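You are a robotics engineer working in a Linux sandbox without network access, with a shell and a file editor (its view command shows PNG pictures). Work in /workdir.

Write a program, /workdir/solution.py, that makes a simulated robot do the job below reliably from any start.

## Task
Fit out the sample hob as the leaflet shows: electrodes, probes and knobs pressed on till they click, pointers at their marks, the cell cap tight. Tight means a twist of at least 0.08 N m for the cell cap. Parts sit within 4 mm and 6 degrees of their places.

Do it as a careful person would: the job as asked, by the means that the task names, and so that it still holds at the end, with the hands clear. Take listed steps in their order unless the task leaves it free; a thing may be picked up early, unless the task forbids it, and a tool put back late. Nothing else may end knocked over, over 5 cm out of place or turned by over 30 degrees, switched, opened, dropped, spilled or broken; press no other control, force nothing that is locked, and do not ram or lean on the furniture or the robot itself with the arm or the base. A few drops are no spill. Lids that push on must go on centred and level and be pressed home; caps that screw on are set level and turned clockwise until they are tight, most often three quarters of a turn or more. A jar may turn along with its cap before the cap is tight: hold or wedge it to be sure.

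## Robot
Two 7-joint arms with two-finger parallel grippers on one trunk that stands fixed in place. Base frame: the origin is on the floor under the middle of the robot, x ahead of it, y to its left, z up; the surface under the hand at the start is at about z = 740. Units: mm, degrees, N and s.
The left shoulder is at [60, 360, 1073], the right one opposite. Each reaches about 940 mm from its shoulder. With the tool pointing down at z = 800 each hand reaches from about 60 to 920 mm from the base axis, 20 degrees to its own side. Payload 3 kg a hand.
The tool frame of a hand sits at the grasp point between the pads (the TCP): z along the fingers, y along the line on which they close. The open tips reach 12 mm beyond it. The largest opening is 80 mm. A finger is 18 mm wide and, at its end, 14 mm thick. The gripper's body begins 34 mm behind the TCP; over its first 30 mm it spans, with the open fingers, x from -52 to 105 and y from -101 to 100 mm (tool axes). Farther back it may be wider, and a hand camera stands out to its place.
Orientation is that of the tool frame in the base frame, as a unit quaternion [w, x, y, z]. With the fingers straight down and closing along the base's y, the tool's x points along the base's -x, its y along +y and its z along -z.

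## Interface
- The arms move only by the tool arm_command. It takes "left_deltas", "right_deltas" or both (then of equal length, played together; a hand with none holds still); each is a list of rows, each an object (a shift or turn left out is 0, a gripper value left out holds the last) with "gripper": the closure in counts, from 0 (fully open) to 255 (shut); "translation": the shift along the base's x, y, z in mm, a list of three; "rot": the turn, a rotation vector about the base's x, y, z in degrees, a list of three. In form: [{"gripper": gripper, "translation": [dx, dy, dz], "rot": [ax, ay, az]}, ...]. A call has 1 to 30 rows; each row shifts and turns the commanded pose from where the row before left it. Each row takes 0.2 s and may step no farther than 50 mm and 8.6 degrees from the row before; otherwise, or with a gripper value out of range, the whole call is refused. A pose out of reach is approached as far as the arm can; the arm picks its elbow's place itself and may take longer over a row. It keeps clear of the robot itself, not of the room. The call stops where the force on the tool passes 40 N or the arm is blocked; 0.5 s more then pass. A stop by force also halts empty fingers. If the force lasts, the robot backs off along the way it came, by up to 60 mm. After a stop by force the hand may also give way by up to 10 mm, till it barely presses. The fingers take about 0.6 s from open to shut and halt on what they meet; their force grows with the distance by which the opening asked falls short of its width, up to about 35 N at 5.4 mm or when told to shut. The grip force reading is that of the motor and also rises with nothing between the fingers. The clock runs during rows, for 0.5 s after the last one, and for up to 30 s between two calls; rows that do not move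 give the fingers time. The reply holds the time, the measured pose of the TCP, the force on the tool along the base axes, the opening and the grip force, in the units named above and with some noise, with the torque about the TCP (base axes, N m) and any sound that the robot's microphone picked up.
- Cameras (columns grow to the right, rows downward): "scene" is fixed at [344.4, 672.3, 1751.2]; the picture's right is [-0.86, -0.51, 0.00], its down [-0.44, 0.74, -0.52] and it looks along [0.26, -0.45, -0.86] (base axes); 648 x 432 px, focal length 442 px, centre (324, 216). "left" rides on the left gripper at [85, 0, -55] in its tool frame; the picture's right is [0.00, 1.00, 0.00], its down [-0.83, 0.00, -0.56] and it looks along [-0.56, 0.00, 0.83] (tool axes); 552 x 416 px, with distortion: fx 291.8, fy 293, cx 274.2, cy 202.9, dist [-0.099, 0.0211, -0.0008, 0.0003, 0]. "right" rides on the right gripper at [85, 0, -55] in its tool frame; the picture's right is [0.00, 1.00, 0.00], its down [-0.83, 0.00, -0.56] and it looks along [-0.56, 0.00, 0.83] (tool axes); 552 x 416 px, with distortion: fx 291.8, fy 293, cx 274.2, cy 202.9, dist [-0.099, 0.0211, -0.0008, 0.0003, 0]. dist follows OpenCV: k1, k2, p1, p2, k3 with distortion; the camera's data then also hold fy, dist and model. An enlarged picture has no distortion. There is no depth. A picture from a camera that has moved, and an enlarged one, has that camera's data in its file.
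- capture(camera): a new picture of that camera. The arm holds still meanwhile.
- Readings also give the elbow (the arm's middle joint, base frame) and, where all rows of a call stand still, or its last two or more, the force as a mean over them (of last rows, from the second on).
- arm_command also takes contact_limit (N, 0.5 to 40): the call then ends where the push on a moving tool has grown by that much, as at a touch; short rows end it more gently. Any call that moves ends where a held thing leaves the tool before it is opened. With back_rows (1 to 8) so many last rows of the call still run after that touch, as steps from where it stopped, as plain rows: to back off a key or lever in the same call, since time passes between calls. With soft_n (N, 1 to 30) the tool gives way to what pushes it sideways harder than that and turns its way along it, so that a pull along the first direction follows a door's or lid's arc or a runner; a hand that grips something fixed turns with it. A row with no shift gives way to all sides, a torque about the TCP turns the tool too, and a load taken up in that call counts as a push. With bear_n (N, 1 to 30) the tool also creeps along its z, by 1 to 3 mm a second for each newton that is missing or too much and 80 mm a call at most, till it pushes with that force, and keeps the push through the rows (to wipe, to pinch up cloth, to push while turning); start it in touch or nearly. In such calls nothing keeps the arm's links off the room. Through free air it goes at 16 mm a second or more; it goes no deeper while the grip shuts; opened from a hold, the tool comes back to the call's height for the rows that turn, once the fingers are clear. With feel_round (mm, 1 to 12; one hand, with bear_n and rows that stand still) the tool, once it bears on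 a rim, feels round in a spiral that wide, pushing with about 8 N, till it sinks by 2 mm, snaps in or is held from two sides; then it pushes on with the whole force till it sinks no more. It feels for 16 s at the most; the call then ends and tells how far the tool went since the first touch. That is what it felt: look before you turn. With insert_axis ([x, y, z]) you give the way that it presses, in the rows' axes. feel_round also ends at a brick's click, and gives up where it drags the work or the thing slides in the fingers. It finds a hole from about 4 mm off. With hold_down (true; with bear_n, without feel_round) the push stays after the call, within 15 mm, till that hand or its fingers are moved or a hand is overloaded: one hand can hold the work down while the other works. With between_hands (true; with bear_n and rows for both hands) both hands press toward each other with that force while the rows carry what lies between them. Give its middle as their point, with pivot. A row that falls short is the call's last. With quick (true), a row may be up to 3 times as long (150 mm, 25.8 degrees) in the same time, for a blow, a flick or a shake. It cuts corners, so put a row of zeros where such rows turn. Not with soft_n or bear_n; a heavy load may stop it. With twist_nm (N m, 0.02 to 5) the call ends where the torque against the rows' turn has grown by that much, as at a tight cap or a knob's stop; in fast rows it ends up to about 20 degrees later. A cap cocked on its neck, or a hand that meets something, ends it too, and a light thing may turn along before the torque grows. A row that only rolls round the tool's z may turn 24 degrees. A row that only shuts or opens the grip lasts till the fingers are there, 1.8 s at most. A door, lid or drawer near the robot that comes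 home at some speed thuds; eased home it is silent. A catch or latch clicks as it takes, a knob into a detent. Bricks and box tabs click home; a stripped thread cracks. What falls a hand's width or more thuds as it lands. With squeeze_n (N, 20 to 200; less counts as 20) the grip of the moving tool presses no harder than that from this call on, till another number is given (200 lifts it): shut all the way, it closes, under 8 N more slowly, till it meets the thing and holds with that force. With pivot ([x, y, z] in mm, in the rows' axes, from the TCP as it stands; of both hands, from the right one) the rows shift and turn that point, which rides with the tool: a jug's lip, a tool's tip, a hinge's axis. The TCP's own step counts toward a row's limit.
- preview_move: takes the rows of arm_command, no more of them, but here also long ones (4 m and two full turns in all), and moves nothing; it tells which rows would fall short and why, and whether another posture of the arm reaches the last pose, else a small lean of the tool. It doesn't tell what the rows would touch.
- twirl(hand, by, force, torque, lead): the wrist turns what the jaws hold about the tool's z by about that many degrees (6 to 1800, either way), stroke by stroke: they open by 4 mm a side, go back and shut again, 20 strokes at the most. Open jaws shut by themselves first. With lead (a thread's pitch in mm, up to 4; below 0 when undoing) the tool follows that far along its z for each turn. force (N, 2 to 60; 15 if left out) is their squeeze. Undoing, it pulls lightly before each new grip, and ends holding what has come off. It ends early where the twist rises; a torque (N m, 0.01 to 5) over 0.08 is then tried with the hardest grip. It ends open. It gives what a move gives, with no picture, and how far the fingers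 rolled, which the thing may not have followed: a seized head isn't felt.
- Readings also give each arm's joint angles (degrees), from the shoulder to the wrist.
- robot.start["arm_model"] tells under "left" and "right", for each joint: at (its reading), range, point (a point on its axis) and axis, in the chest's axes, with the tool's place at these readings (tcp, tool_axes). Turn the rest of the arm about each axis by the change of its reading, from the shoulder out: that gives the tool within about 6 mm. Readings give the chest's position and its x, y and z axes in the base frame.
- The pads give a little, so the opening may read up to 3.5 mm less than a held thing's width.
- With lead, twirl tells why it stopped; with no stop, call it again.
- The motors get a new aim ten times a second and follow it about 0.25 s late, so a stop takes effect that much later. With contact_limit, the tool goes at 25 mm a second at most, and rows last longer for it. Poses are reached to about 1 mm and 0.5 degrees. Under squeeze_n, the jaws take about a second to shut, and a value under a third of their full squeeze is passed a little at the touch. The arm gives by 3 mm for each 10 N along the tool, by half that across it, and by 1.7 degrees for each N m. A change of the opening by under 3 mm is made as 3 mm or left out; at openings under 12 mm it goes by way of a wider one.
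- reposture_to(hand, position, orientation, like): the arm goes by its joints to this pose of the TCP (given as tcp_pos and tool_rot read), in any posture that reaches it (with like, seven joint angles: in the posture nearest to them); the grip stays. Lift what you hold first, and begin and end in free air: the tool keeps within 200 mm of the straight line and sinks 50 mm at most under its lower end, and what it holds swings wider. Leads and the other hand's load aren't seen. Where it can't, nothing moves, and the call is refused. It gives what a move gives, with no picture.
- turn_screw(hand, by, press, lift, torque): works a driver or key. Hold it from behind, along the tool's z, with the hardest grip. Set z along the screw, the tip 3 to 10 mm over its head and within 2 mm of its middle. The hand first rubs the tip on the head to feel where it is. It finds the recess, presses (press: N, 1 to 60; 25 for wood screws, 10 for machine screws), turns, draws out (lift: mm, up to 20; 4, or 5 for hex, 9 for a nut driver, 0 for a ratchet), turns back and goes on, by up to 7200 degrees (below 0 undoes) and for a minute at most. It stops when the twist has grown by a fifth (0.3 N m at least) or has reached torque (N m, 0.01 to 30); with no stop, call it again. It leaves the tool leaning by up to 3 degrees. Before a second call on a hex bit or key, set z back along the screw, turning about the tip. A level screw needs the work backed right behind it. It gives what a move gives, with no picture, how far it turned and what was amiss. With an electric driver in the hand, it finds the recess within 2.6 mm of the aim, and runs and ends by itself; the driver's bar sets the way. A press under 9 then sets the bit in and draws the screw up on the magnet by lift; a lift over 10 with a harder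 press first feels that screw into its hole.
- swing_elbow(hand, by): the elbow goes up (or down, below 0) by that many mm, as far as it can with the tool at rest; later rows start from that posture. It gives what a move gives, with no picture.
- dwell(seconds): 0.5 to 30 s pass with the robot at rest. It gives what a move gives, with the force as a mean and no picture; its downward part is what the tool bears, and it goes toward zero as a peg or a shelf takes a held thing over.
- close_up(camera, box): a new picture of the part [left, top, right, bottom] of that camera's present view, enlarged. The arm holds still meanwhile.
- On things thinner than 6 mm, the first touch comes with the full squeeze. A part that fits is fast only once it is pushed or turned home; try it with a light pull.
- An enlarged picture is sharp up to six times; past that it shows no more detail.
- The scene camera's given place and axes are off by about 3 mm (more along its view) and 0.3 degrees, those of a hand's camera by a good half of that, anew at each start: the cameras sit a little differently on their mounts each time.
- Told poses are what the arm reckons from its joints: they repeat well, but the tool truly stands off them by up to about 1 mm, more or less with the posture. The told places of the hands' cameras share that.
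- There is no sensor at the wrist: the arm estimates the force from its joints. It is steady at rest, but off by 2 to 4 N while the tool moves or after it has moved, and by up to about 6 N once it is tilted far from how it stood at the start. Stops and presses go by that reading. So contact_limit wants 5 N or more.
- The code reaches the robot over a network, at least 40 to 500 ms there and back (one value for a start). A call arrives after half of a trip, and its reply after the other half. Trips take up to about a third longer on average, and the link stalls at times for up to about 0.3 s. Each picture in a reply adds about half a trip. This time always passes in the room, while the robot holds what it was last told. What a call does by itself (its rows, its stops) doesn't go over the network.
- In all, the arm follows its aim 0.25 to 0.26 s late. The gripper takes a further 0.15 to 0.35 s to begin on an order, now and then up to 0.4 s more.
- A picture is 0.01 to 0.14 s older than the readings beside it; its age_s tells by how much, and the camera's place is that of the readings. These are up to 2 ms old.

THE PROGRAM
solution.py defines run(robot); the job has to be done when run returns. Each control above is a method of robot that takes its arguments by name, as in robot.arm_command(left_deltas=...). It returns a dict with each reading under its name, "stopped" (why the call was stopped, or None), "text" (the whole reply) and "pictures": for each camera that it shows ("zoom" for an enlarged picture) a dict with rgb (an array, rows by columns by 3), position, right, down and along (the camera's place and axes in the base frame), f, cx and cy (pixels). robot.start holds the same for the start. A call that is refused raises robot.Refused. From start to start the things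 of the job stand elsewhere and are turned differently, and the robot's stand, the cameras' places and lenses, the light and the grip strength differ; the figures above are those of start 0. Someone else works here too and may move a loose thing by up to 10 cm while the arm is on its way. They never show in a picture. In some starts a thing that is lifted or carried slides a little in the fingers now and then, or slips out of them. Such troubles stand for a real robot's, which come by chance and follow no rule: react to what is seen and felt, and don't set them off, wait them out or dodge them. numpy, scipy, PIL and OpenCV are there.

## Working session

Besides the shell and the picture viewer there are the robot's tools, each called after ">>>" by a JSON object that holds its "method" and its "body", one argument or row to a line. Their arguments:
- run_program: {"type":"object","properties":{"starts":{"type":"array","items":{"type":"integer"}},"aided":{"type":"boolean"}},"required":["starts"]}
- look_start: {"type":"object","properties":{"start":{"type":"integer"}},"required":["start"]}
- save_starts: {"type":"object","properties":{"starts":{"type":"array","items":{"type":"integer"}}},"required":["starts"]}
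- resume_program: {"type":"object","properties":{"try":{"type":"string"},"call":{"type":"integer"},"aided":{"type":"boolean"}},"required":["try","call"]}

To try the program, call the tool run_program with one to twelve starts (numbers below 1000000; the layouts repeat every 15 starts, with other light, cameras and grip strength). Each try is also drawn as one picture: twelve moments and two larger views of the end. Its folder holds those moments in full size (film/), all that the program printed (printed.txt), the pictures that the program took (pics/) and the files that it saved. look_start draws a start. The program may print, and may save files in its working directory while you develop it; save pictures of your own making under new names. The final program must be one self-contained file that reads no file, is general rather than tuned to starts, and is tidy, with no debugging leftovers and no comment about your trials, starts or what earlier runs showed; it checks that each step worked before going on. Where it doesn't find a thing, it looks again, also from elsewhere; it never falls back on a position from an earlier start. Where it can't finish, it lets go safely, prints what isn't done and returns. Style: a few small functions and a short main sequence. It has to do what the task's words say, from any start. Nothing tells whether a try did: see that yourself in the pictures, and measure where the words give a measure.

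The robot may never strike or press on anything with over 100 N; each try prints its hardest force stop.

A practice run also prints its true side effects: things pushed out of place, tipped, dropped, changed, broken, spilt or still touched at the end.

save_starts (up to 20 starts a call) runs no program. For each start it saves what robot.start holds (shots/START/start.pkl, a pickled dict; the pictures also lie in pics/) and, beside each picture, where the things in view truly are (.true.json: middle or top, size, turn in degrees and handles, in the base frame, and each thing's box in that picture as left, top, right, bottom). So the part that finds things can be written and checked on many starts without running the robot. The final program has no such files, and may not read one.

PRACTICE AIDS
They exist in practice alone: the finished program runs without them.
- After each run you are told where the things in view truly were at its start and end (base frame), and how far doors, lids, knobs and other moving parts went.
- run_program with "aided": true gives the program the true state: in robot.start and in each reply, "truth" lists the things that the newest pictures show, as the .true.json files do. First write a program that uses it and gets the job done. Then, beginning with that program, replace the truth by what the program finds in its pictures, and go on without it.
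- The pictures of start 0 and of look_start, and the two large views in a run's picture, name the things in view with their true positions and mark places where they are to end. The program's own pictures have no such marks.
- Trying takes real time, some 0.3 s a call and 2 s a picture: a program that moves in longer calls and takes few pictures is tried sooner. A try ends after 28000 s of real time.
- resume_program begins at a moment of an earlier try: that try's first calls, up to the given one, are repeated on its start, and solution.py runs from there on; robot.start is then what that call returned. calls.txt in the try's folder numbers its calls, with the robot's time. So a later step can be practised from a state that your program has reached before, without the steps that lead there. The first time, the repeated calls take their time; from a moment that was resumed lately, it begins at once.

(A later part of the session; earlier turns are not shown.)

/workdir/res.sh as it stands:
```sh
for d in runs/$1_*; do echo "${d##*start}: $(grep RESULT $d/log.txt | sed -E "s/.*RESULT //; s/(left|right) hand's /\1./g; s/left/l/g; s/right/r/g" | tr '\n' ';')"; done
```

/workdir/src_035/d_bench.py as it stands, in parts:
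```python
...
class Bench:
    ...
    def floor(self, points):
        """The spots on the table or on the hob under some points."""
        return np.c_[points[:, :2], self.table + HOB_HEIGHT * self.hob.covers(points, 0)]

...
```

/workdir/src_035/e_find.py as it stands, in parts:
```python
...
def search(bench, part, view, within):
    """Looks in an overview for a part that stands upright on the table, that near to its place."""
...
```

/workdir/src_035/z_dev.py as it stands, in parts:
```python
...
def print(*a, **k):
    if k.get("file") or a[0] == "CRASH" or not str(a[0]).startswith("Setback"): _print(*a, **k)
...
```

```bash
cd /workdir; sq() { sed -E "s/(left|right) hand's //g; s/  +/ /g; s/\[ /[/g; s/ \]/]/g; s/^[0-9]+s //" | cut -c1-130; }; for d in runs/035_start*; do echo $d; grep -E "(PLAN|HELD|DOWN|SEAT).* cell cap|TWIRL|FIT neck" $d/log.txt | sq | head -14; done
```

```text
runs/035_start88
c29 p11 FIT neck [685.7 100.4 798.7] [0.0, 0.0, 0.0, 0.0, 0.0, 0.0] 0.71
c283 p64 PLAN cell cap [941.4 460.5 740.] 42.8 [938.9 460.5 764.2 -180. 45. 0.] 44 left
c287 p65 HELD cell cap [-0.3 0.1 -0.7] [-0.3 0.2 -0.3] 0.85 open 30.8 42.6
c290 p66 HELD cell cap [0. 0.2 0.] [-0.5 -0.4 -0.5] 0.8 open 30.8 42.9
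c292 p66 DOWN cell cap -0.44 entry 17.0 [-0.8 -0.4 -0.4 0. 0.3 -0.2] [-0.7 0.6 2.4]
c296 p67 SEAT cell cap [-0.6 -0.4 -0.] 0.77 [-0.6 -0.5 -0.1] 0.19 0.76 0
c300 p67 TWIRL [685.3 100.1 827.4 -129.6 0. 0.5] the twist at the wrist rose to the torque asked for
c303 p68 SEAT cell cap [-0.2 0.1 0.] 0.65 [-0.1 0.2 -0.1] 0.32 0.69 0
runs/035_start89
c29 p11 FIT neck [685. 99.6 798.1] [0.0, 0.0, 0.0, 0.0, 0.0, 0.0] 0.67
c447 p136 PLAN cell cap [943.4 451.3 740.1] 43.5 [940.9 451.3 764.3 -180. 45. 0.] 44 left
c451 p137 HELD cell cap [-0.1 0.3 -0.1] [-0.4 0.1 -0.4] 0.95 open 30.8 39.4
c454 p138 HELD cell cap [0.2 -0.2 0.3] [0.9 0.7 0.9] 0.79 open 30.7 40.1
c456 p138 DOWN cell cap -0.07 entry 17.0 [-0.2 0. -0.1 -0.5 -0.3 -0.1] [-1.8 -2.6 -2.5]
c460 p139 SEAT cell cap [-0.1 0.1 0.] 0.72 [-0.1 0.4 -0.2] 0.77 0.77 0
c464 p139 TWIRL [684.9 99.8 827.2 -131.5 0.8 0.4] the twist at the wrist rose to the torque asked for
c467 p140 SEAT cell cap [-0.1 0.3 -0.] 0.72 [-0.1 0.3 -0.2] 0.17 0.72 0
runs/035_start90
c29 p11 FIT neck [685.3 100.1 798.1] [0.0, 0.0, 0.0, 0.0, 0.0, 0.0] 0.75
c275 p63 PLAN cell cap [939.7 455.6 740.] 39.18 [937.1 455.6 764.2 -180. 45. 0.] 44 left
c279 p64 HELD cell cap [-0.3 -0.6 -0.5] [0.6 0.2 0.6] 0.78 open 30.8 33.5
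c282 p65 HELD cell cap [-0.3 0.6 -0.4] [-1.2 -0.7 -1.2] 0.75 open 30.8 32.2
c284 p65 DOWN cell cap 0.19 entry 17.0 [-0.9 -0.2 0.2 0.1 0.2 -0.3] [1.4 1.5 -1.]
c288 p66 SEAT cell cap [-0. 0.1 0.] 0.74 [-0.2 0.1 0.3] 0.27 0.74 0
c292 p66 TWIRL [685.6 100.3 827.4 -133.6 -0.6 0.5] the twist at the wrist rose to the torque asked for
c295 p67 SEAT cell cap [-0.1 0.1 -0.] 0.68 [-0. 0.2 0.] 0.17 0.71 0
runs/035_start91
c29 p11 FIT neck [685.7 100.2 797.5] [0.0, 0.0, 0.0, 0.0, 0.0, 0.0] 0.72
c285 p67 PLAN cell cap [938.6 457.6 740.] 38.12 [936. 457.6 764.2 -180. 45. 0.] 44 left
c289 p68 HELD cell cap [0.1 -0.3 0.1] [0.5 0.5 0.5] 0.91 open 30.7 27.9
c292 p69 HELD cell cap [-0.3 0.4 -0.] [-0.8 -0.6 -0.8] 0.85 open 30.7 27.9
c294 p69 DOWN cell cap 0.77 entry 17.0 [-0.7 -0.1 0.8 0.2 -0.3 -0.2] [0.7 0.7 0.4]
c298 p70 SEAT cell cap [-0.4 -0.4 -0.] 0.75 [-0.5 -0.4 0.2] 0.09 0.77 0
c302 p70 TWIRL [684.8 99.7 827.4 -130.6 0.4 -0.8] the twist at the wrist rose to the torque asked for
c305 p71 SEAT cell cap [-0.3 0.3 -0.] 0.69 [0.1 0.2 -0.2] 1.08 0.76 0
runs/035_start92
c29 p11 FIT neck [684.7 99.8 798.2] [0.0, 0.0, 0.0, 0.0, 0.0, 0.0] 0.65
c281 p65 PLAN cell cap [943.7 447.5 740.] 43.18 [941.2 447.5 764.2 -180. 45. 0.] 44 left
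c285 p66 HELD cell cap [-0.2 0.2 -0.3] [-0.3 -0. -0.3] 0.83 open 30.8 43.5
c288 p67 HELD cell cap [-0.5 0.2 -0.6] [-0.1 -1.4 -0.1] 0.81 open 30.8 42.8
c290 p67 DOWN cell cap -0.17 entry 17.0 [-0.6 -0.4 -0.2 0. 0.2 0.1] [1.9 -3. -0.3]
c294 p68 SEAT cell cap [0.1 -0.6 0.] 0.81 [-0. -0.6 0.1] 0.19 0.81 0
c298 p68 TWIRL [685. 99.1 828.1 -129.1 -0.8 0.] the twist at the wrist rose to the torque asked for
c301 p69 SEAT cell cap [0.5 -0.2 0.] 0.72 [0.6 -0.2 0.] 0.25 0.73 0
runs/035_start93
c29 p11 FIT neck [685.7 99.9 798.3] [0.0, 0.0, 0.0, 0.0, 0.0, 0.0] 0.69
c278 p64 PLAN cell cap [939. 460.3 740.] 39.37 [936.5 460.3 764.2 -180. 45. 0.] 44 left
c282 p65 HELD cell cap [-0.1 0.4 -0.4] [-0.4 0.2 -0.4] 0.67 open 30.7 38.3
c285 p66 HELD cell cap [-0.8 0. -0.5] [0.2 -2.4 0.2] 0.69 open 30.7 38.3
c287 p66 DOWN cell cap 4.58 entry 17.0 [0.1 0. 4.6 -0.2 -0.2 0.3] [-2.7 0.7 -4.3]
c289 p67 HELD cell cap [-0.1 0.1 0.] [0.1 -0. 0.1] 0.74 open 30.7 37.8
c291 p67 DOWN cell cap -0.01 entry 17.0 [-0.5 0. -0. 0.2 -0.1 0.3] [-1.5 0.2 -3.5]
c295 p68 SEAT cell cap [-0.3 0.2 0.] 0.69 [-0.3 0.1 -0.] 0.33 0.67 0
c299 p68 TWIRL [685.4 100.2 826.8 -130.3 -0.4 0.6] the twist at the wrist rose to the torque asked for
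c302 p69 SEAT cell cap [-0.3 0.7 0.] 0.67 [-0.6 0.9 -0.1] 0.6 0.69 0
runs/035_start94
c29 p11 FIT neck [684.7 99.3 797.4] [0.0, 0.0, 0.0, 0.0, 0.0, 0.0] 0.7
c313 p74 PLAN cell cap [940.6 462.4 739.4] 42.4 [938.1 462.4 763.6 -180. 45. 0.] 44 left
c317 p75 HELD cell cap [0.3 -0.4 -0.3] [0.4 0.2 0.4] 0.89 open 31.4 30.0
c320 p76 HELD cell cap [0. 0. 0.1] [-0.1 -1.4 -0.1] 0.81 open 31.1 30.1
c322 p76 DOWN cell cap 4.66 entry 17.0 [0.1 -0.8 4.7 -0. 0.2 -0.2] [2.1 -3.4 3.2]
c324 p77 HELD cell cap [-0.3 -0.1 0.1] [-0. -0. -0.1] 0.8 open 31.1 29.6
c326 p77 DOWN cell cap 5.13 entry 17.0 [0.5 -0.7 5.1 0.5 0.3 0.1] [3. -2.1 1.2]
c328 p78 HELD cell cap [0.3 -0.2 0.4] [0.1 0.5 0.1] 0.94 open 31.1 29.4
c330 p78 DOWN cell cap 0.13 entry 17.0 [-0.8 0.7 0.1 0.1 0. 0.2] [4.1 -1.8 1.9]
c334 p79 SEAT cell cap [0.1 0.6 -0.] 0.72 [0. 0.7 -0.2] 0.36 0.75 0
c338 p79 TWIRL [683.8 98.8 826.8 -132.7 0.5 0.2] the twist at the wrist rose to the torque asked for
c341 p80 SEAT cell cap [-0.5 0.4 0.] 0.64 [-0.1 0.4 0.] 0.8 0.72 0
runs/035_start95
c29 p11 FIT neck [685.4 100.2 798.] [0.0, 0.0, 0.0, 0.0, 0.0, 0.0] 0.71
c294 p69 PLAN cell cap [943. 461.8 740.] 45.34 [940.5 461.8 764.2 -180. 45. 0.] 44 left
c298 p70 HELD cell cap [-0.1 -0.2 -0.1] [0.2 0. 0.2] 0.86 open 30.9 29.5
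c301 p71 HELD cell cap [0.1 0.5 0.1] [-1.1 0.1 -1.1] 0.79 open 30.9 29.3
c303 p71 DOWN cell cap 5.4 entry 17.0 [0.7 0.2 5.4 0.1 -0. 0.3] [-0.1 2.8 -0.2]
c305 p72 HELD cell cap [-0.3 -0.1 -0.4] [-0. -0.8 -0.] 0.86 open 30.9 30.0
c307 p72 DOWN cell cap 0.39 entry 17.0 [-0.6 -0.3 0.4 -0.1 0.1 -0.] [-0.4 2.3 0.3]
c311 p73 SEAT cell cap [-0.7 -0. -0.] 0.75 [-0.8 -0.3 0.1] 0.56 0.75 0
c315 p73 TWIRL [685.1 100.1 827.5 -131.5 0.5 0.5] the twist at the wrist rose to the torque asked for
c318 p74 SEAT cell cap [-0.3 -0.4 -0.] 0.71 [-0.3 -0.3 0.] 0.27 0.74 0
runs/035_start96
c29 p11 FIT neck [686.1 99.5 797.2] [0.0, 0.0, 0.0, 0.0, 0.0, 0.0] 0.71
c292 p67 PLAN cell cap [944. 456.1 739.2] 45.79 [941.4 456.1 763.4 -180. 45. 0.] 44 left
c296 p68 HELD cell cap [-0.1 -0.8 -0.1] [-0.1 0. -0.1] 0.95 open 30.8 29.1
c299 p69 HELD cell cap [-0.3 -1.1 -0.3] [0.3 -0.8 0.3] 0.85 open 30.8 28.8
c301 p69 DOWN cell cap 5.44 entry 17.0 [-0.1 -0.6 5.4 -0.3 -0.2 -0.4] [0.5 2. 1.4]
c303 p70 HELD cell cap [-0. -1. -0.] [0.3 0. 0.4] 0.9 open 30.8 29.0
c305 p70 DOWN cell cap 4.74 entry 17.0 [0.9 0.3 4.7 0.1 0.1 0.] [1.7 1.9 -0.2]
c307 p71 HELD cell cap [0.1 -0.8 0.1] [-0.1 0. -0.1] 0.97 open 30.8 28.8
c309 p71 DOWN cell cap 4.43 entry 17.0 [1. 0. 4.4 0.1 0.1 0.2] [1. 1.8 1.3]
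c313 p72 SEAT cell cap [-3.1 1.9 -0.] 0.5 [-2.8 1.7 -1.3] 0.57 0.55 0
c317 p72 TWIRL [684.2 99.7 831. -241.2 0.1 -0.1] None
c328 p72 TWIRL [685.2 100.6 832.1 -240.8 0.7 0.] None
c339 p72 TWIRL [684.7 100.6 830.8 -240.7 -0.2 -0.1] None
c350 p72 TWIRL [684.3 100.7 831.2 -240.8 0.1 0.6] None
runs/035_start97
c29 p11 FIT neck [686.3 99.3 797.4] [0.0, 0.0, 0.0, 0.0, 0.0, 0.0] 0.69
c292 p67 PLAN cell cap [939.7 457.3 739.4] 39.9 [937.1 457.3 763.6 -180. 45. 0.] 44 left
c296 p68 HELD cell cap [0.4 -0.3 -0.1] [0.5 1.1 0.5] 0.83 open 31.0 32.3
c299 p69 HELD cell cap [-0.3 0.5 -0.4] [-0.8 -1.1 -0.8] 0.82 open 31.0 31.9
c301 p69 DOWN cell cap 5.33 entry 17.0 [0.5 0.3 5.3 0. 0.2 0.] [-1.2 0.1 -0.9]
c303 p70 HELD cell cap [-0.3 -0.2 -0.3] [0.4 -1. 0.4] 0.87 open 31.0 31.8
c305 p70 DOWN cell cap 5.0 entry 17.0 [0.2 -0.2 5. 0. -0.1 0.2] [-0.4 -0.9 -3.1]
c307 p71 HELD cell cap [-0.1 -0.3 -0.1] [0.4 -0.1 0.4] 0.95 open 30.8 32.3
c309 p71 DOWN cell cap 4.73 entry 17.0 [0.3 0.2 4.7 0.1 -0.3 0.1] [-1.2 0.4 -1.5]
c311 p72 HELD cell cap [0.1 -0.3 0.1] [0.4 0.1 0.4] 0.99 open 30.8 32.1
c313 p72 DOWN cell cap 0.52 entry 17.0 [-0.3 -0.2 0.5 -0.2 0.1 -0.1] [1.3 0. 0.1]
c317 p73 SEAT cell cap [-0.9 -0.3 0.] 0.77 [-1. -0.3 0.2] 0.17 0.79 0
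c321 p73 TWIRL [685.4 99.3 827. -129.9 0. 0.5] the twist at the wrist rose to the torque asked for
c324 p74 SEAT cell cap [-1. -0.1 0.] 0.67 [-0.9 -0.1 0.] 0.12 0.67 0
runs/035_start98
c29 p11 FIT neck [685.6 99.6 798.3] [0.0, 0.0, 0.0, 0.0, 0.0, 0.0] 0.7
c279 p65 PLAN cell cap [943.5 456.9 740.] 44.86 [940.9 456.9 764.2 -180. 45. 0.] 44 left
c283 p66 HELD cell cap [0. -0.1 -1.3] [0.3 -1. 0.3] 0.68 open 31.0 32.0
c286 p67 HELD cell cap [-0.6 0. -0.1] [0.1 -0.5 0.1] 0.88 open 31.0 31.5
c288 p67 DOWN cell cap -0.27 entry 17.0 [-1. 0.1 -0.3 0.1 0.3 -0.2] [-5.8 0.3 5.8]
c292 p68 SEAT cell cap [-0.6 -0.3 -0.] 0.73 [-0.6 -0.1 -0.1] 0.34 0.76 0
c296 p68 TWIRL [685.1 99.6 827.2 -131.1 -0.8 -0.1] the twist at the wrist rose to the torque asked for
c299 p69 SEAT cell cap [-0.2 0. -0.] 0.66 [-0.1 0.1 -0.2] 0.5 0.71 0
runs/035_start99
c29 p11 FIT neck [685.5 99.4 798.] [0.0, 0.0, 0.0, 0.0, 0.0, 0.0] 0.71
c285 p67 PLAN cell cap [941.6 459.2 740.] 42.79 [939.1 459.2 764.2 -180. 45. 0.] 44 left
c289 p68 HELD cell cap [-0.1 -0. -0.2] [-0. 0.2 -0.] 0.84 open 31.1 32.1
c292 p69 HELD cell cap [-0.1 0.2 -0.1] [-0.6 -0.1 -0.6] 0.74 open 31.1 31.9
c294 p69 DOWN cell cap 0.14 entry 17.0 [-0.6 0.7 0.1 0.5 0.2 -0.2] [-1.9 1.2 3.4]
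c298 p70 SEAT cell cap [-0.4 0.6 0.] 0.73 [-0.4 0.1 0.1] 1.1 0.74 0
c302 p70 TWIRL [684.7 99.4 826.6 -129.7 0.5 -0.2] the twist at the wrist rose to the torque asked for
c305 p71 SEAT cell cap [-0. 0.4 0.] 0.66 [0.7 1.4 0.5] 1.63 0.58 0
```

```bash
cd /workdir; sq() { sed -E "s/(left|right) hand's //g; s/  +/ /g; s/\[ /[/g; s/ \]/]/g; s/^[0-9]+s //" | cut -c1-150; }; awk '{c=substr($2,2)+0; if (c>=145 && c<=215) print}' runs/035_start89/log.txt | sq; awk '$1>=150 && $1<=182' runs/035_start89/moves.txt | sq
```

```text
c146 p31 LOC centre cap [-2.3 -0.6 0.] 0.98
c146 p31 PLAN centre cap [618.3 273.3 740.] 3.15 [618.3 273.3 755.5 -180. 0. 0.] 40 left
c152 p32 HELD centre cap [-0.5 -0.1 -0.5] [0.2 0.2 0.] 0.91 open 27.2 40.4
c154 p32 DOWN centre cap -0.06 entry 12.0 [0.2 -0. -0.1 -0.3 0.2 0.1] [-1.6 -1.2 2.]
c158 p33 SEAT centre cap [0.1 -0.1 0.] 0.72 [0.3 -0.1 0.4] 0.19 0.74 0
c160 p34 LOC crown [-2.8 0.8 0.] 0.96
c160 p34 PLAN crown [867.1 605.4 740.] 8.34 [866.6 605.3 774.8 -165. 24.1 6.5] 80 left
c164 p35 HELD crown [-0.1 -0.1 -0.5] [0.4 0.1 0.2] 0.87 open 64.5 39.5
c167 p36 HELD crown [0.1 0. 0.1] [0.3 0. 0.1] 0.77 open 64.5 40.0
c169 p36 ! stopped in row 18 (left hand): the held thing left the tool; the commanded pose is now the measured one
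c169 p36 SETBACK crown stopped in row 18 (left hand): the held thing left the tool; the commanded pose is now the measured one
c171 p36 ASIDE crown [650. 450. 740.1] 0.18 -> 0 0.0 [650.1 450.2 774.7 -165.4 24.3 6.]
c180 p37 SETBACK crown the crown isn't where it was
c192 p40 EXAM crown [650. 450. 753.1] [658.8 458.7 742.4] 9.18 0.0
c198 p43 EXAM crown [730. 297. 838.4] [734.9 302.4 836.9] 44.34 0.15
c202 p45 EXAM crown [760. 306. 838.3] [764.1 300. 831.4] 46.77 0.17
c206 p47 EXAM crown [748. 312. 838.3] [751.1 315.3 829.9] 45.99 0.16
c210 p49 EXAM crown [760. 297. 838.3] [759.1 290.1 832.5] 47.4 0.15
150 278 arm_com left 2 [618.3 272.5 774.6] [-1.1 -0.5 -3.2] 27.2 39.9 [-7 34 14 122 -18 26 -159] 
151 281 arm_com left 11 [809.7 222.1 861.6] [-1.2 -1.9 -1.8] 27.2 40.4 [-1 55 18 67 -16 60 -162] 
153 282 arm_com left 1 [810.6 221.1 853.5] [-0.1 -0.9 -1.8] 27.2 40.4 [-1 56 17 67 -16 60 -162] 
154 285 arm_com left 12 6 [810.7 221.5 834.6] [-1.6 -1.2 2.] 27.2 40.2 [-1 58 17 66 -17 58 -163] 
155 286 arm_com left 1 [810.6 221.6 834.5] [-0.6 -1.4 -1.9] 37.1 0.0 [-1 58 17 66 -17 58 -163] 
156 287 arm_com left 2 [810.7 221.2 861.4] [-1.2 -0.6 -2.5] 37.1 0.0 [-1 55 18 67 -17 60 -163] 
157 289 arm_com left 4 [810.4 221.6 907.4] [-0.1 -1.2 0.] 79.8 0.0 [-1 52 19 66 -16 65 -164] 
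159 293 arm_com left 12 [839.5 596. 842.3] [-1.9 -2.3 -3.] 79.8 0.1 [-26 56 12 76 -17 24 -172] 
161 295 arm_com left 3 [866.4 604.6 789.7] [-2.4 -2.8 -3.2] 79.8 0.0 [-25 69 12 60 -17 27 -174] 
162 296 arm_com left 2 6 [867. 605.9 775.2] [-3.8 -1.8 -3.6] 79.8 0.0 [-25 71 12 58 -17 27 -175] 
163 298 arm_com left 1 [866.9 606. 775.] [-4.1 -1.7 -3.6] 64.5 39.5 [-25 71 12 58 -17 27 -175] 
165 300 arm_com left 2 [866.5 606.2 794.3] [-1.6 -1.9 -4.1] 64.5 39.7 [-25 68 13 60 -17 28 -175] 
166 304 arm_com left 15 [811.5 221.4 885.] [-3. -1.3 -2.5] 64.5 40.0 [9 42 2 92 -26 26 -133] 
168 305 arm_com left 1 [809.8 222.1 877.1] [-2.7 -1.6 -3.3] 64.5 40.0 [10 43 1 92 -27 25 -133] 
169 309 arm_com left 19 6 [811.4 222.1 844.5] [0.5 -1.3 -2.7] 26.9 39.8 [10 46 0 90 -28 22 -131] STOP
170 311 arm_com left 3 [811.5 221.9 844.5] [0.3 -1.7 -3.3] 26.9 39.8 [10 46 0 90 -28 22 -131] 
171 312 arm_com left 1 [810.7 221.3 859.1] [-0.5 -1.6 -1.9] 26.9 40.2 [10 45 1 91 -28 24 -132] 
172 315 arm_com left 11 [651. 450.2 794.8] [-2.5 -1.2 -3.9] 26.9 39.5 [-4 34 -11 128 -36 -8 -140] 
173 317 arm_com left 8 6 [650. 449.9 772.4] [-3.3 0. -2.7] 26.9 40.2 [-1 38 -13 126 -35 -11 -139] 
174 318 arm_com left 1 [650.2 450.1 772.4] [-2.9 -1.2 -4.2] 78.5 0.1 [-3 38 -11 126 -36 -10 -139] 
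175 320 arm_com left 2 [650.2 450.6 802.5] [-0.9 0. -1.7] 78.5 0.1 [-6 33 -8 128 -37 -6 -140] 
176 321 arm_com right 3 [620.2 -359.6 979.6] [0.8 -0.7 0.2] 79.9 0.0 [7 8 -7 122 1 50 -166] 
177 322 arm_com right 1 [620.2 -359.6 979.6] [0.7 -0.7 0.3] 79.9 0.1 [7 8 -7 122 1 50 -166] 
178 322 arm_com right 1 [620.2 -359.7 994.1] [3.6 -0.4 0.1] 79.9 0.1 [7 7 -7 122 1 52 -166] 
179 325 arm_com left 6 [650.2 450. 847.2] [-0.7 -2.2 -2.2] 78.5 0.1 [-29 29 20 117 -16 37 -163] 
181 326 arm_com left 3 [650.2 450. 847.2] [-0.8 -2.2 -2.4] 78.5 0.0 [-29 29 20 117 -16 37 -163] 
182 327 arm_com left 1 [650.2 450. 847.2] [-0.7 -2.1 -2.1] 78.5 0.1 [-29 29 20 117 -16 37 -163] 
```

```bash
cd /workdir; sq() { sed -E "s/(left|right) hand's //g; s/  +/ /g; s/\[ /[/g; s/ \]/]/g; s/^[0-9]+s //" | cut -c1-170; }; grep -E "support|drip pan|FIT burner" runs/035_start97/log.txt | sq;  awk '{c=substr($2,2)+0; if (c>=325 && c<=400) print}' runs/035_start97/log.txt | sq; awk '$1>=325 && $1<=345' runs/035_start97/moves.txt | sq
```

```text
c16 p6 FIT burner [810.4 -20.6 798.6] [0.0, 0.0, 0.0, 0.0, 0.0, 0.0] 0.78
c16 p6 FIT burner [811.7 -20.4 798.6] [0.0, 0.0, 0.0, 0.0, 0.0, 0.0] 0.69
c16 p6 FIT burner [811.3 -22.4 798.6] [0.0, 0.0, 0.0, 0.0, 0.0, 0.0] 0.67
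c16 p6 FIT burner [810.8 -21.5 798.6] [1.06, -0.04, -0.56, -0.0, 0.01, -0.1] 0.66
c27 p10 FIT burner [811.9 222. 797.4] [0.0, 0.0, 0.0, 0.0, 0.0, 0.0] 0.8
c27 p10 FIT burner [809.5 222.8 797.4] [0.0, 0.0, 0.0, 0.0, 0.0, 0.0] 0.76
c27 p10 FIT burner [809.7 219.6 797.4] [0.0, 0.0, 0.0, 0.0, 0.0, 0.0] 0.66
c27 p10 FIT burner [810.4 220.9 797.4] [1.88, 1.03, -1.83, 0.06, 0.15, 0.12] 0.66
c104 p20 LOC drip pan [-0.4 -0.7 0.] 0.73
c104 p20 PLAN drip pan [653.9 -254.6 740.] 3.51 [653.9 -323.2 757. 180. 0. 0.] 19 right
c108 p21 HELD drip pan [-0.6 0.5 -0.2] [0.2 0.4 -0.] 0.72 open 3.8 32.0
c111 p22 HELD drip pan [0.2 -0.2 1.1] [-0.6 0. 0.] 0.57 open 3.8 31.7
c113 p22 DOWN drip pan -0.77 entry 45.0 [0.1 -0.6 -0.8 -0.1 0.4 0.3] [-0.7 0.3 3.3]
c117 p23 SEAT drip pan [-0.1 -0.7 -0.] 0.61 [0.1 -0.9 0.3] 0.39 0.63 0
c135 p28 LOC drip pan [-1.3 -0.4 0.] 0.79
c135 p28 PLAN drip pan [616.4 436.4 740.] 3.01 [582.1 495.8 757. -150. 0. 0.] 19 left
c139 p29 HELD drip pan [-4. -0.8 0.3] [-0.3 0.2 0.] 0.79 open 2.8 32.0
c142 p30 HELD drip pan [0.2 -0.2 1.5] [1.4 -0. -0.] 0.66 open 2.8 31.7
c144 p30 DOWN drip pan -0.08 entry 45.0 [0.3 0.3 -0.1 -0.2 0.1 -0.3] [-1.8 -1. 2.3]
c148 p31 SEAT drip pan [0.3 0.5 -0.] 0.69 [0.4 0.8 0.4] 0.26 0.69 0
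c249 p58 LOC pan support [-0.7 -1.3 -0.] 0.95
c249 p58 PLAN pan support [817.6 438.7 739.4] 0.02 [780. 400. 795.9 -134.1 0. 0.] 26 left
c253 p59 HELD pan support [0.1 -0.2 -1.1] [-0.2 -0.1 0.] 0.96 open 5.5 31.6
c256 p60 HELD pan support [-0.2 0.1 -0.1] [-0. -0.1 0.] 0.95 open 5.5 32.5
c258 p60 DOWN pan support 1.3 entry 45.0 [0. -0.1 1.3 -0.2 0.1 -0.] [0.9 0.2 -4.3]
c262 p61 SEAT pan support [-0.5 -0.6 -0.] 0.69 [-1.5 -0.9 1.4] 2.86 0.67 0
c265 p62 LOC pan support [-0.5 -0. 0.] 0.91
c265 p62 PLAN pan support [837.5 -230.2 740.] 0.04 [797.5 -266.5 796.5 42.3 0. 0.] 26 right
c269 p63 HELD pan support [1.1 -0.3 -2.3] [0. -0.2 -0.] 0.78 open 5.5 32.2
c272 p64 HELD pan support [0.1 0.1 0.2] [-0.1 -0.1 -0.] 0.66 open 5.5 31.6
c274 p64 DOWN pan support 4.16 entry 45.0 [-0.2 -0.8 4.2 -0.1 0. 0.2] [-0.4 0. -3.8]
c278 p65 SEAT pan support [-0.5 -0.7 -0.] 0.61 [-0.8 -1. 0.5] 0.45 0.61 0
c326 p75 LOC knob seal [0.7 -0.8 0.] 0.85
c326 p75 PLAN knob seal [562.4 569.2 739.4] 0.01 [562.4 569.2 752.7 -135. 0. 0.] 58 left
c330 p76 HELD knob seal [-0.7 0. -0.8] [-0.5 0.2 -0.] 0.89 open 40.3 18.2
c333 p77 HELD knob seal [0. 0.1 0.] [-0.5 -0.2 -0.] 0.86 open 40.3 17.2
c335 p77 DOWN knob seal 19.58 entry 21.0 [0.7 -0.1 19.6 0.1 0. 0.3] [1.3 -1.5 -1.6]
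c336 p77 FELT [-0.4 0.1 -4.3 -0.2 0. 0.] [1. -1.6 -1.1] or is held from two side
c338 p78 HELD knob seal [-1.3 -0.2 -1.7] [4.1 -31.3 0.9] 0.53 open 42.2 32.2
c338 p78 SETBACK knob seal the knob seal doesn't go in
c340 p78 ASIDE knob seal [590. 570. 739.4] 31.52 -> 10 0.0 [587.9 568.5 754.1 -135.4 17.3 13.3]
c342 p78 ! stopped in row 1 (left hand): the held thing left the tool; the commanded pose is now the measured one
c342 p78 FELL knob seal [589.6 570. 763.4]
c353 p81 EXAM knob seal [589.6 570. 742.4] [589.3 568.9 740.5] 0.2 0.79
c355 p82 LOC knob seal [0. -0.3 0.] 0.86
c355 p82 PLAN knob seal [589.3 568.6 739.4] 0.5 [589.3 568.6 752.7 -75. 0. 0.] 58 left
c359 p83 HELD knob seal [-0.5 -0.1 -0.6] [0.5 0.2 -0.] 0.92 open 39.7 17.5
c362 p84 HELD knob seal [0.1 -0.1 0.1] [0.5 -0.1 -0.] 0.82 open 39.7 17.8
c364 p84 DOWN knob seal 18.87 entry 21.0 [-0.1 -1. 18.9 -0.3 -0.1 0.2] [0.2 -0.6 -1.]
c365 p84 ! stopped in row 2 (left hand): the force on the tool passed its limit at 40 N (the readings are from after the stop); the commanded pose is now the measured one
c365 p84 FELT [-1.3 0.2 -19.1 0. -0.3 -0.5] [0.3 -1.7 -2.] s are from after the stop
c369 p85 SEAT knob seal [-1.1 -0.7 -0.] 0.76 [-1.3 -0.4 0.6] 0.23 0.76 0
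c372 p86 LOC knob seal [-0.6 -0.7 0.] 0.86
c372 p86 PLAN knob seal [583.4 -400.7 740.] 0.01 [583.4 -400.7 753.3 45. 0. 0.] 58 right
c376 p87 HELD knob seal [-1. -0.4 -1.3] [0.2 0.5 -0.] 0.88 open 39.7 17.6
c379 p88 HELD knob seal [-0.1 -0.1 -0.2] [0.1 -0.3 -0.] 0.82 open 39.6 16.6
c381 p88 DOWN knob seal 0.21 entry 21.0 [0.5 0.3 0.2 0.1 -0.1 -0.2] [0.5 -0.5 0.9]
c385 p89 SEAT knob seal [0.1 -0.2 0.] 0.77 [-0.2 -0.4 0.6] 0.19 0.79 0
c387 p90 LOC knob [-0.1 1.4 0.] 0.81
c387 p90 PLAN knob [615.2 -139.2 740.] 0.25 [615.2 -139.2 757.5 51.8 0. 0.] 48 right
c391 p91 HELD knob [-0.3 -0.3 -0.4] [0.2 -0. -0.] 0.9 open 34.7 32.3
c394 p92 HELD knob [0. -0.6 0.] [0.4 0.1 -0.] 0.87 open 34.7 32.7
c396 p92 DOWN knob 1.45 entry 14.0 [0.2 0.1 1.4 0.2 -0.1 -0.1] [-0.3 -0.6 3.]
c397 p92 ! heard: snap
c397 p92 PRESS [685.5 25.9 822.7 58. 0.1 0.5] [-0.9 -0.8 3.6] True
325 797 arm_com left 14 [561.3 569.7 827.8] [-1. -0.4 -1.6] 80.0 0.0 [-33 23 10 128 -8 29 -152] 
327 800 arm_com left 3 [563.2 569. 765.7] [0.4 0.3 -1.6] 58.0 0.1 [-30 32 6 126 -8 22 -152] 
328 802 arm_com left 2 6 [562.1 569.4 752.6] [-0.9 1.6 -1.8] 58.0 0.0 [-29 34 6 126 -9 20 -151] 
329 804 arm_com left 1 [562.1 569.6 752.8] [-1. 1.6 -2.] 40.3 18.2 [-29 34 6 126 -9 20 -151] 
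331 806 arm_com left 2 [561.7 568.9 772.7] [0.4 0.9 -2.6] 40.3 18.3 [-30 31 6 127 -9 22 -151] 
332 810 arm_com left 15 [687.3 176.6 845.2] [1.7 0.8 -1.] 40.3 17.2 [3 36 14 103 -13 43 -111] 
334 812 arm_com left 1 [686.6 175.2 836.8] [1.5 -0.6 -1.2] 40.3 17.7 [3 37 14 103 -13 42 -111] 
335 815 arm_com left 13 6 [687.8 175.3 829.6] [1.3 -1.5 -1.6] 40.2 17.3 [4 38 14 102 -14 42 -110] STOP
336 820 arm_com left 2 [687.4 175.4 825.3] [1. -1.6 -1.1] 42.4 31.7 [4 38 14 102 -14 41 -110] STOP
337 822 arm_com left 5 [687.4 175.4 844.3] [-0.7 -1.2 -2.4] 42.2 32.2 [3 36 14 103 -14 43 -111] 
339 825 arm_com left 3 [687.4 175.4 844.4] [-0.7 -1.2 -2.4] 42.2 32.0 [3 36 14 103 -14 43 -111] 
340 826 arm_com left 1 [687.2 175.6 859.] [0.6 -1.5 -1.8] 42.2 32.5 [3 35 15 103 -13 44 -111] 
341 830 arm_com left 11 [588.1 568.5 775.3] [1.5 0.4 -1.5] 42.2 0.1 [-10 34 -16 130 -40 -6 -117] 
342 831 arm_com left 8 6 [588. 568.8 774.3] [1.6 0.7 -1.4] 36.2 0.1 [-10 34 -16 130 -40 -6 -117] STOP
343 832 arm_com left 1 [588. 568.7 774.4] [1.5 0.5 -1.4] 48.2 0.0 [-10 34 -16 130 -40 -6 -117] 
344 834 arm_com left 3 [587.8 568.8 819.3] [-0.6 -0.9 -3.1] 48.2 0.0 [-16 26 -10 133 -40 0 -120] 
345 836 arm_com right 3 [620.2 -359.5 980.] [0.1 0. 0.5] 79.8 0.0 [28 9 -29 122 6 49 -49] 
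```

```bash
cd /workdir; cat > t42.py <<'E'
import sys,re,glob,collections,numpy as np
D=collections.defaultdict(list)
for run in sys.argv[1:]:
  for f in sorted(glob.glob(f'runs/{run}_start*/log.txt')):
    for l in open(f):
        m=re.search(r"DOWN (left|right) hand's (.*?) (-?[\d.]+) entry ([\d.]+)",l)
        if m: D[m[2]].append(float(m[3]))
for k,v in D.items():
    h=collections.Counter(int(np.floor(x)) for x in v)
    print(k,len(v),sorted(h.items()))
E
python t42.py 030 031; echo; python t42.py 035; grep -h -B1 -E "FELT" runs/035_start*/log.txt | grep -E "DOWN.*(seal|knob|cell)" -A1 | cut -c1-150 | head -50
```

```text
cell 50 [(-1, 8), (0, 34), (2, 1), (6, 1), (8, 1), (12, 1), (16, 2), (17, 1), (36, 1)]
flame probe 65 [(-11, 1), (-10, 1), (-6, 1), (-5, 2), (-4, 1), (-2, 1), (0, 1), (1, 2), (2, 1), (3, 1), (4, 2), (5, 5), (6, 5), (7, 10), (8, 24), (9, 6), (10, 1)]
electrode 54 [(-3, 1), (-2, 1), (-1, 1), (0, 3), (1, 31), (2, 2), (5, 3), (6, 4), (7, 2), (8, 3), (9, 3)]
drip pan 46 [(-3, 1), (-2, 5), (-1, 25), (0, 15)]
centre cap 50 [(-1, 18), (0, 26), (2, 1), (24, 1), (25, 3), (26, 1)]
crown 44 [(-1, 4), (0, 36), (1, 2), (4, 2)]
flame ring 44 [(-1, 1), (0, 8), (1, 26), (2, 9)]
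pan support 46 [(-1, 1), (0, 22), (1, 22), (2, 1)]
cell cap 26 [(-1, 2), (0, 15), (1, 4), (3, 1), (5, 4)]
knob seal 66 [(-1, 4), (0, 33), (1, 4), (7, 1), (12, 1), (14, 1), (18, 5), (19, 8), (20, 7), (21, 2)]
knob 90 [(0, 1), (1, 34), (2, 5), (3, 1), (6, 3), (7, 2), (8, 1), (10, 3), (11, 9), (12, 24), (13, 5), (14, 2)]

cell 24 [(-1, 10), (0, 12), (3, 1), (34, 1)]
flame probe 24 [(5, 2), (6, 4), (7, 13), (8, 2), (9, 3)]
electrode 24 [(0, 2), (1, 18), (6, 3), (8, 1)]
drip pan 24 [(-2, 2), (-1, 20), (0, 2)]
centre cap 24 [(-1, 4), (0, 20)]
crown 24 [(-1, 4), (0, 18), (2, 1), (3, 1)]
flame ring 24 [(0, 2), (1, 11), (2, 10), (3, 1)]
pan support 24 [(0, 13), (1, 8), (3, 1), (4, 1), (5, 1)]
cell cap 21 [(-1, 5), (0, 6), (4, 5), (5, 5)]
knob seal 23 [(-1, 1), (0, 12), (1, 1), (11, 1), (17, 1), (18, 5), (19, 2)]
knob 22 [(1, 13), (2, 1), (10, 2), (11, 4), (12, 1), (13, 1)]
772s c353 p83 DOWN right hand's knob 10.92 entry 14.0 [-0.4 -0.1 10.9  0.2 -0.1  0.2] [-0.9  0.6  1.2]
778s c354 p83 FELT [ 0.3 -0.7 -9.6  0.2  0.3  0.3] [-1.4  1.7  3.9]  or is held from two side
--
809s c371 p87 DOWN left hand's knob 10.98 entry 14.0 [-0.5 -0.9 11.  -0.3 -0.2  0. ] [-0.4  0.   1.5]
814s c372 p87 FELT [ 0.3  0.4 -9.3  0.1  0.8  0.1] [1.1 0.4 0.6]  or is held from two side
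--
1223s c517 p154 DOWN right hand's knob seal 19.32 entry 21.0 [ 0.1  0.5 19.3 -0.  -0.2 -0.3] [ 2.3 -1.1  0.2]
1233s c518 p154 FELT [ -0.5   0.2 -19.1  -0.1  -0.1  -0. ] [1.  0.2 0.4]  or is held from two side
--
691s c332 p78 DOWN right hand's knob seal 17.68 entry 21.0 [ 0.4 -0.1 17.7  0.  -0.2 -0. ] [ 0.5 -1.5 -0.5]
702s c333 p78 FELT [ -1.6  -1.6 -19.4  -1.1   0.9  -0. ] [-0.4 -2.2  0. ]  or is held from two side
--
724s c348 p82 DOWN right hand's knob 12.81 entry 14.0 [ 0.3 -0.4 12.8 -0.2 -0.1  0.2] [-2.3 -0.4 -0.5]
728s c349 p82 FELT [ -0.8  -0.2 -11.    0.    0.5   0.3] [-2.6  0.3  1.3]  or is held from two side
--
760s c366 p86 DOWN left hand's knob 11.53 entry 14.0 [-0.2 -0.7 11.5  0.2 -0.1  0.3] [-1.7  0.  -0.6]
766s c367 p86 FELT [-0.9  0.1 -9.5  0.1  0.9 -0.2] [0.3 0.6 1.3]  or is held from two side
--
584s c312 p72 DOWN left hand's knob seal 18.63 entry 21.0 [ 0.4 -0.7 18.6 -0.  -0.1  0.2] [ 0.2 -0.9 -0.5]
591s c313 p72 FELT [ -1.5   0.  -18.8  -0.2   0.3   0.1] [ 0.9 -0.2  1.1]  or is held from two side
--
741s c400 p95 DOWN left hand's knob 11.69 entry 14.0 [-0.1  0.5 11.7 -0.  -0.1 -0. ] [ 0.6 -1.7 -0.6]
744s c401 p95 FELT [ 0.  -0.7 -9.7  0.   0.6  0.1] [-0.3 -2.6  1.1]  or is held from two side
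--
636s c329 p77 DOWN left hand's knob seal 18.52 entry 21.0 [-0.2 -0.8 18.5 -0.2 -0.2 -0.1] [-0.4 -1.   1.4]
639s c330 p77 FELT [ -0.6   0.2 -19.4  -0.1   0.2   0.1] [-1.4  0.2  3.3]  or is held from two side
--
772s c403 p96 DOWN left hand's knob 13.53 entry 14.0 [ 0.3  0.5 13.5  0.1 -0.2 -0.1] [-0.7 -0.2  1.1]
779s c404 p96 FELT [ -1.2  -1.1 -11.6   0.2   0.6  -0. ] [-0.3  1.3  1.3]  or is held from two side
--
815s c335 p77 DOWN left hand's knob seal 19.58 entry 21.0 [ 0.7 -0.1 19.6  0.1  0.   0.3] [ 1.3 -1.5 -1.6]
820s c336 p77 FELT [-0.4  0.1 -4.3 -0.2  0.   0. ] [ 1.  -1.6 -1.1]  or is held from two side
--
460s c274 p64 DOWN left hand's cell 34.7 entry 38.0 [-0.2 -0.6 34.7 -0.   0.2  0.2] [-2.6  0.  -0.7]
471s c275 p64 FELT [  0.4   0.3 -35.5   0.3   0.3  -0.2] [-3.9 -1.2  0.9]  or is held from two side
--
589s c310 p72 DOWN left hand's knob seal 18.83 entry 21.0 [-0.2 -0.4 18.8  0.  -0.1 -0.2] [-1.2 -1.  -0.4]
597s c311 p72 FELT [ -1.4   0.2 -19.1  -0.5   0.8   0.2] [-2.2 -0.5  1.9]  or is held from two side
--
661s c358 p83 DOWN left hand's knob 11.58 entry 14.0 [-0.8 -0.1 11.6  0.4  0.   0.1] [-1.6 -1.6  3.2]
670s c359 p83 FELT [  0.3  -0.5 -10.7  -0.1   0.4   0.2] [-2.3 -1.6  0.8]  or is held from two side
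--
614s c316 p74 DOWN left hand's knob seal 18.67 entry 21.0 [-0.3 -0.1 18.7 -0.3 -0.4 -0.2] [-1.6  1.2 -0.7]
617s c317 p74 FELT [ -1.    0.6 -18.8   0.4   0.5   0.3] [ 0.1 -0.6  1.1]  or is held from two side
--
687s c365 p86 DOWN left hand's knob 11.35 entry 14.0 [-0.5 -0.1 11.4 -0.2 -0.3  0.1] [-1.2  0.3 -0.1]
690s c366 p86 FELT [ 0.2  0.4 -9.8  0.2  0.7 -0.1] [-0.2  0.5  0.9]  or is held from two side
```

```bash
cd /workdir; cat > t43.py <<'E'
import sys,re,glob,collections,numpy as np
D=collections.defaultdict(list)
for run in sys.argv[1:]:
  for f in sorted(glob.glob(f'runs/{run}_start*/log.txt')):
    for l in open(f):
        m=re.search(r"SEAT (left|right) hand's (.*?) \[(.*?)\] ([\d.]+) \[(.*?)\] ([\d.]+) ([\d.]+)",l)
        if m: D[m[2],m[1]].append([*map(float,m[3].split()[:2]),*map(float,m[5].split()),float(m[6]),float(m[7])])
np.set_printoptions(precision=2,suppress=True,linewidth=200)
for k,v in sorted(D.items()):
    v=np.array(v); print(k,len(v),np.median(v,0),v.std(0)[:2],abs(v).max(0)[:6],v[:,6].min())
E
python t43.py 035; cat rep.py | head -40
```

```text
('cell cap', 'left') 23 [-0.3   0.1  -0.2   0.1   0.    0.33  0.74] [0.66 0.51] [3.1  1.9  2.8  1.7  1.3  1.63] 0.55
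('centre cap', 'left') 12 [0.1  0.05 0.25 0.1  0.4  0.2  0.79] [0.25 0.47] [0.6  1.2  0.7  1.2  0.7  0.49] 0.74
('centre cap', 'right') 12 [0.3  0.2  0.5  0.2  0.4  0.22 0.83] [0.33 0.33] [0.7  0.5  0.9  0.6  0.7  0.59] 0.73
('crown', 'left') 12 [0.35 0.15 0.3  0.2  0.5  0.11 0.85] [0.47 0.53] [1.   0.9  1.1  0.8  0.7  0.26] 0.76
('crown', 'right') 12 [0.3  0.15 0.3  0.15 0.3  0.16 0.81] [0.44 0.3 ] [0.9  0.9  1.   0.9  0.6  0.69] 0.71
('drip pan', 'left') 12 [0.3  0.75 0.3  0.85 0.1  0.23 0.66] [0.38 0.53] [0.9  1.8  0.9  2.   0.4  0.37] 0.63
('drip pan', 'right') 12 [ 0.05 -0.65  0.1  -0.7   0.1   0.17  0.65] [0.42 0.37] [0.9  1.   0.9  1.   0.3  0.75] 0.62
('flame ring', 'left') 12 [ 0.2  -0.05  0.3  -0.05  0.45  0.23  0.78] [0.43 0.46] [1.   0.9  1.2  1.   0.7  0.37] 0.74
('flame ring', 'right') 12 [ 0.   -0.15  0.1  -0.35  0.3   0.24  0.77] [0.32 0.4 ] [0.7  0.6  0.9  0.8  0.6  0.86] 0.73
('knob', 'left') 11 [-0.5  -0.6  -0.3  -0.4   0.2   0.25  0.78] [0.32 0.42] [0.9  1.3  0.8  1.   0.5  0.57] 0.75
('knob', 'right') 11 [0.   0.1  0.   0.   0.1  0.13 0.77] [0.31 0.25] [0.9  0.7  0.7  0.6  0.2  0.65] 0.73
('knob seal', 'left') 11 [-0.6   0.2  -0.5   0.3   0.3   0.14  0.79] [0.46 0.44] [1.1  0.9  1.3  1.   0.6  0.23] 0.76
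('knob seal', 'right') 11 [ 0.1  -0.1   0.   -0.1   0.3   0.19  0.77] [0.32 0.57] [0.7  1.   0.9  1.1  0.6  1.04] 0.69
('pan support', 'left') 12 [-0.25 -0.5  -0.9  -0.7   0.85  2.98  0.65] [0.52 0.69] [1.   2.2  1.7  2.   1.4  4.76] 0.56
('pan support', 'right') 12 [1.1  0.4  0.75 0.55 0.4  0.38 0.6 ] [0.82 0.71] [ 2.4   1.3   2.4   2.3   0.9  13.03] 0.52
import sys,re,glob
for d in sorted(glob.glob(f'runs/{sys.argv[1]}_*'),key=lambda d:int(d.split('start')[1])):
    print('==',d[5:])
    for l in open(d+'/log.txt'):
        if re.search(r'SETBACK|LOST|FELL|UNSURE|AWK|GAVE|ROOM|UNTW|Error|Setback|FOUND|UNDONE|! (?!heard: snap|stopped: the twist|stopped in row)',l):
            l=re.sub(r"(left|right) hand's ",lambda m:m[1][0]+'.',l);l=re.sub(r'\s+',' ',l).replace('[ ','[').replace(' ]',']');l=re.sub(r'^\d+s ','',l)
            l=re.sub(r'; the commanded.*|\(the readings.*','',l);print('  ',l[:140])
```

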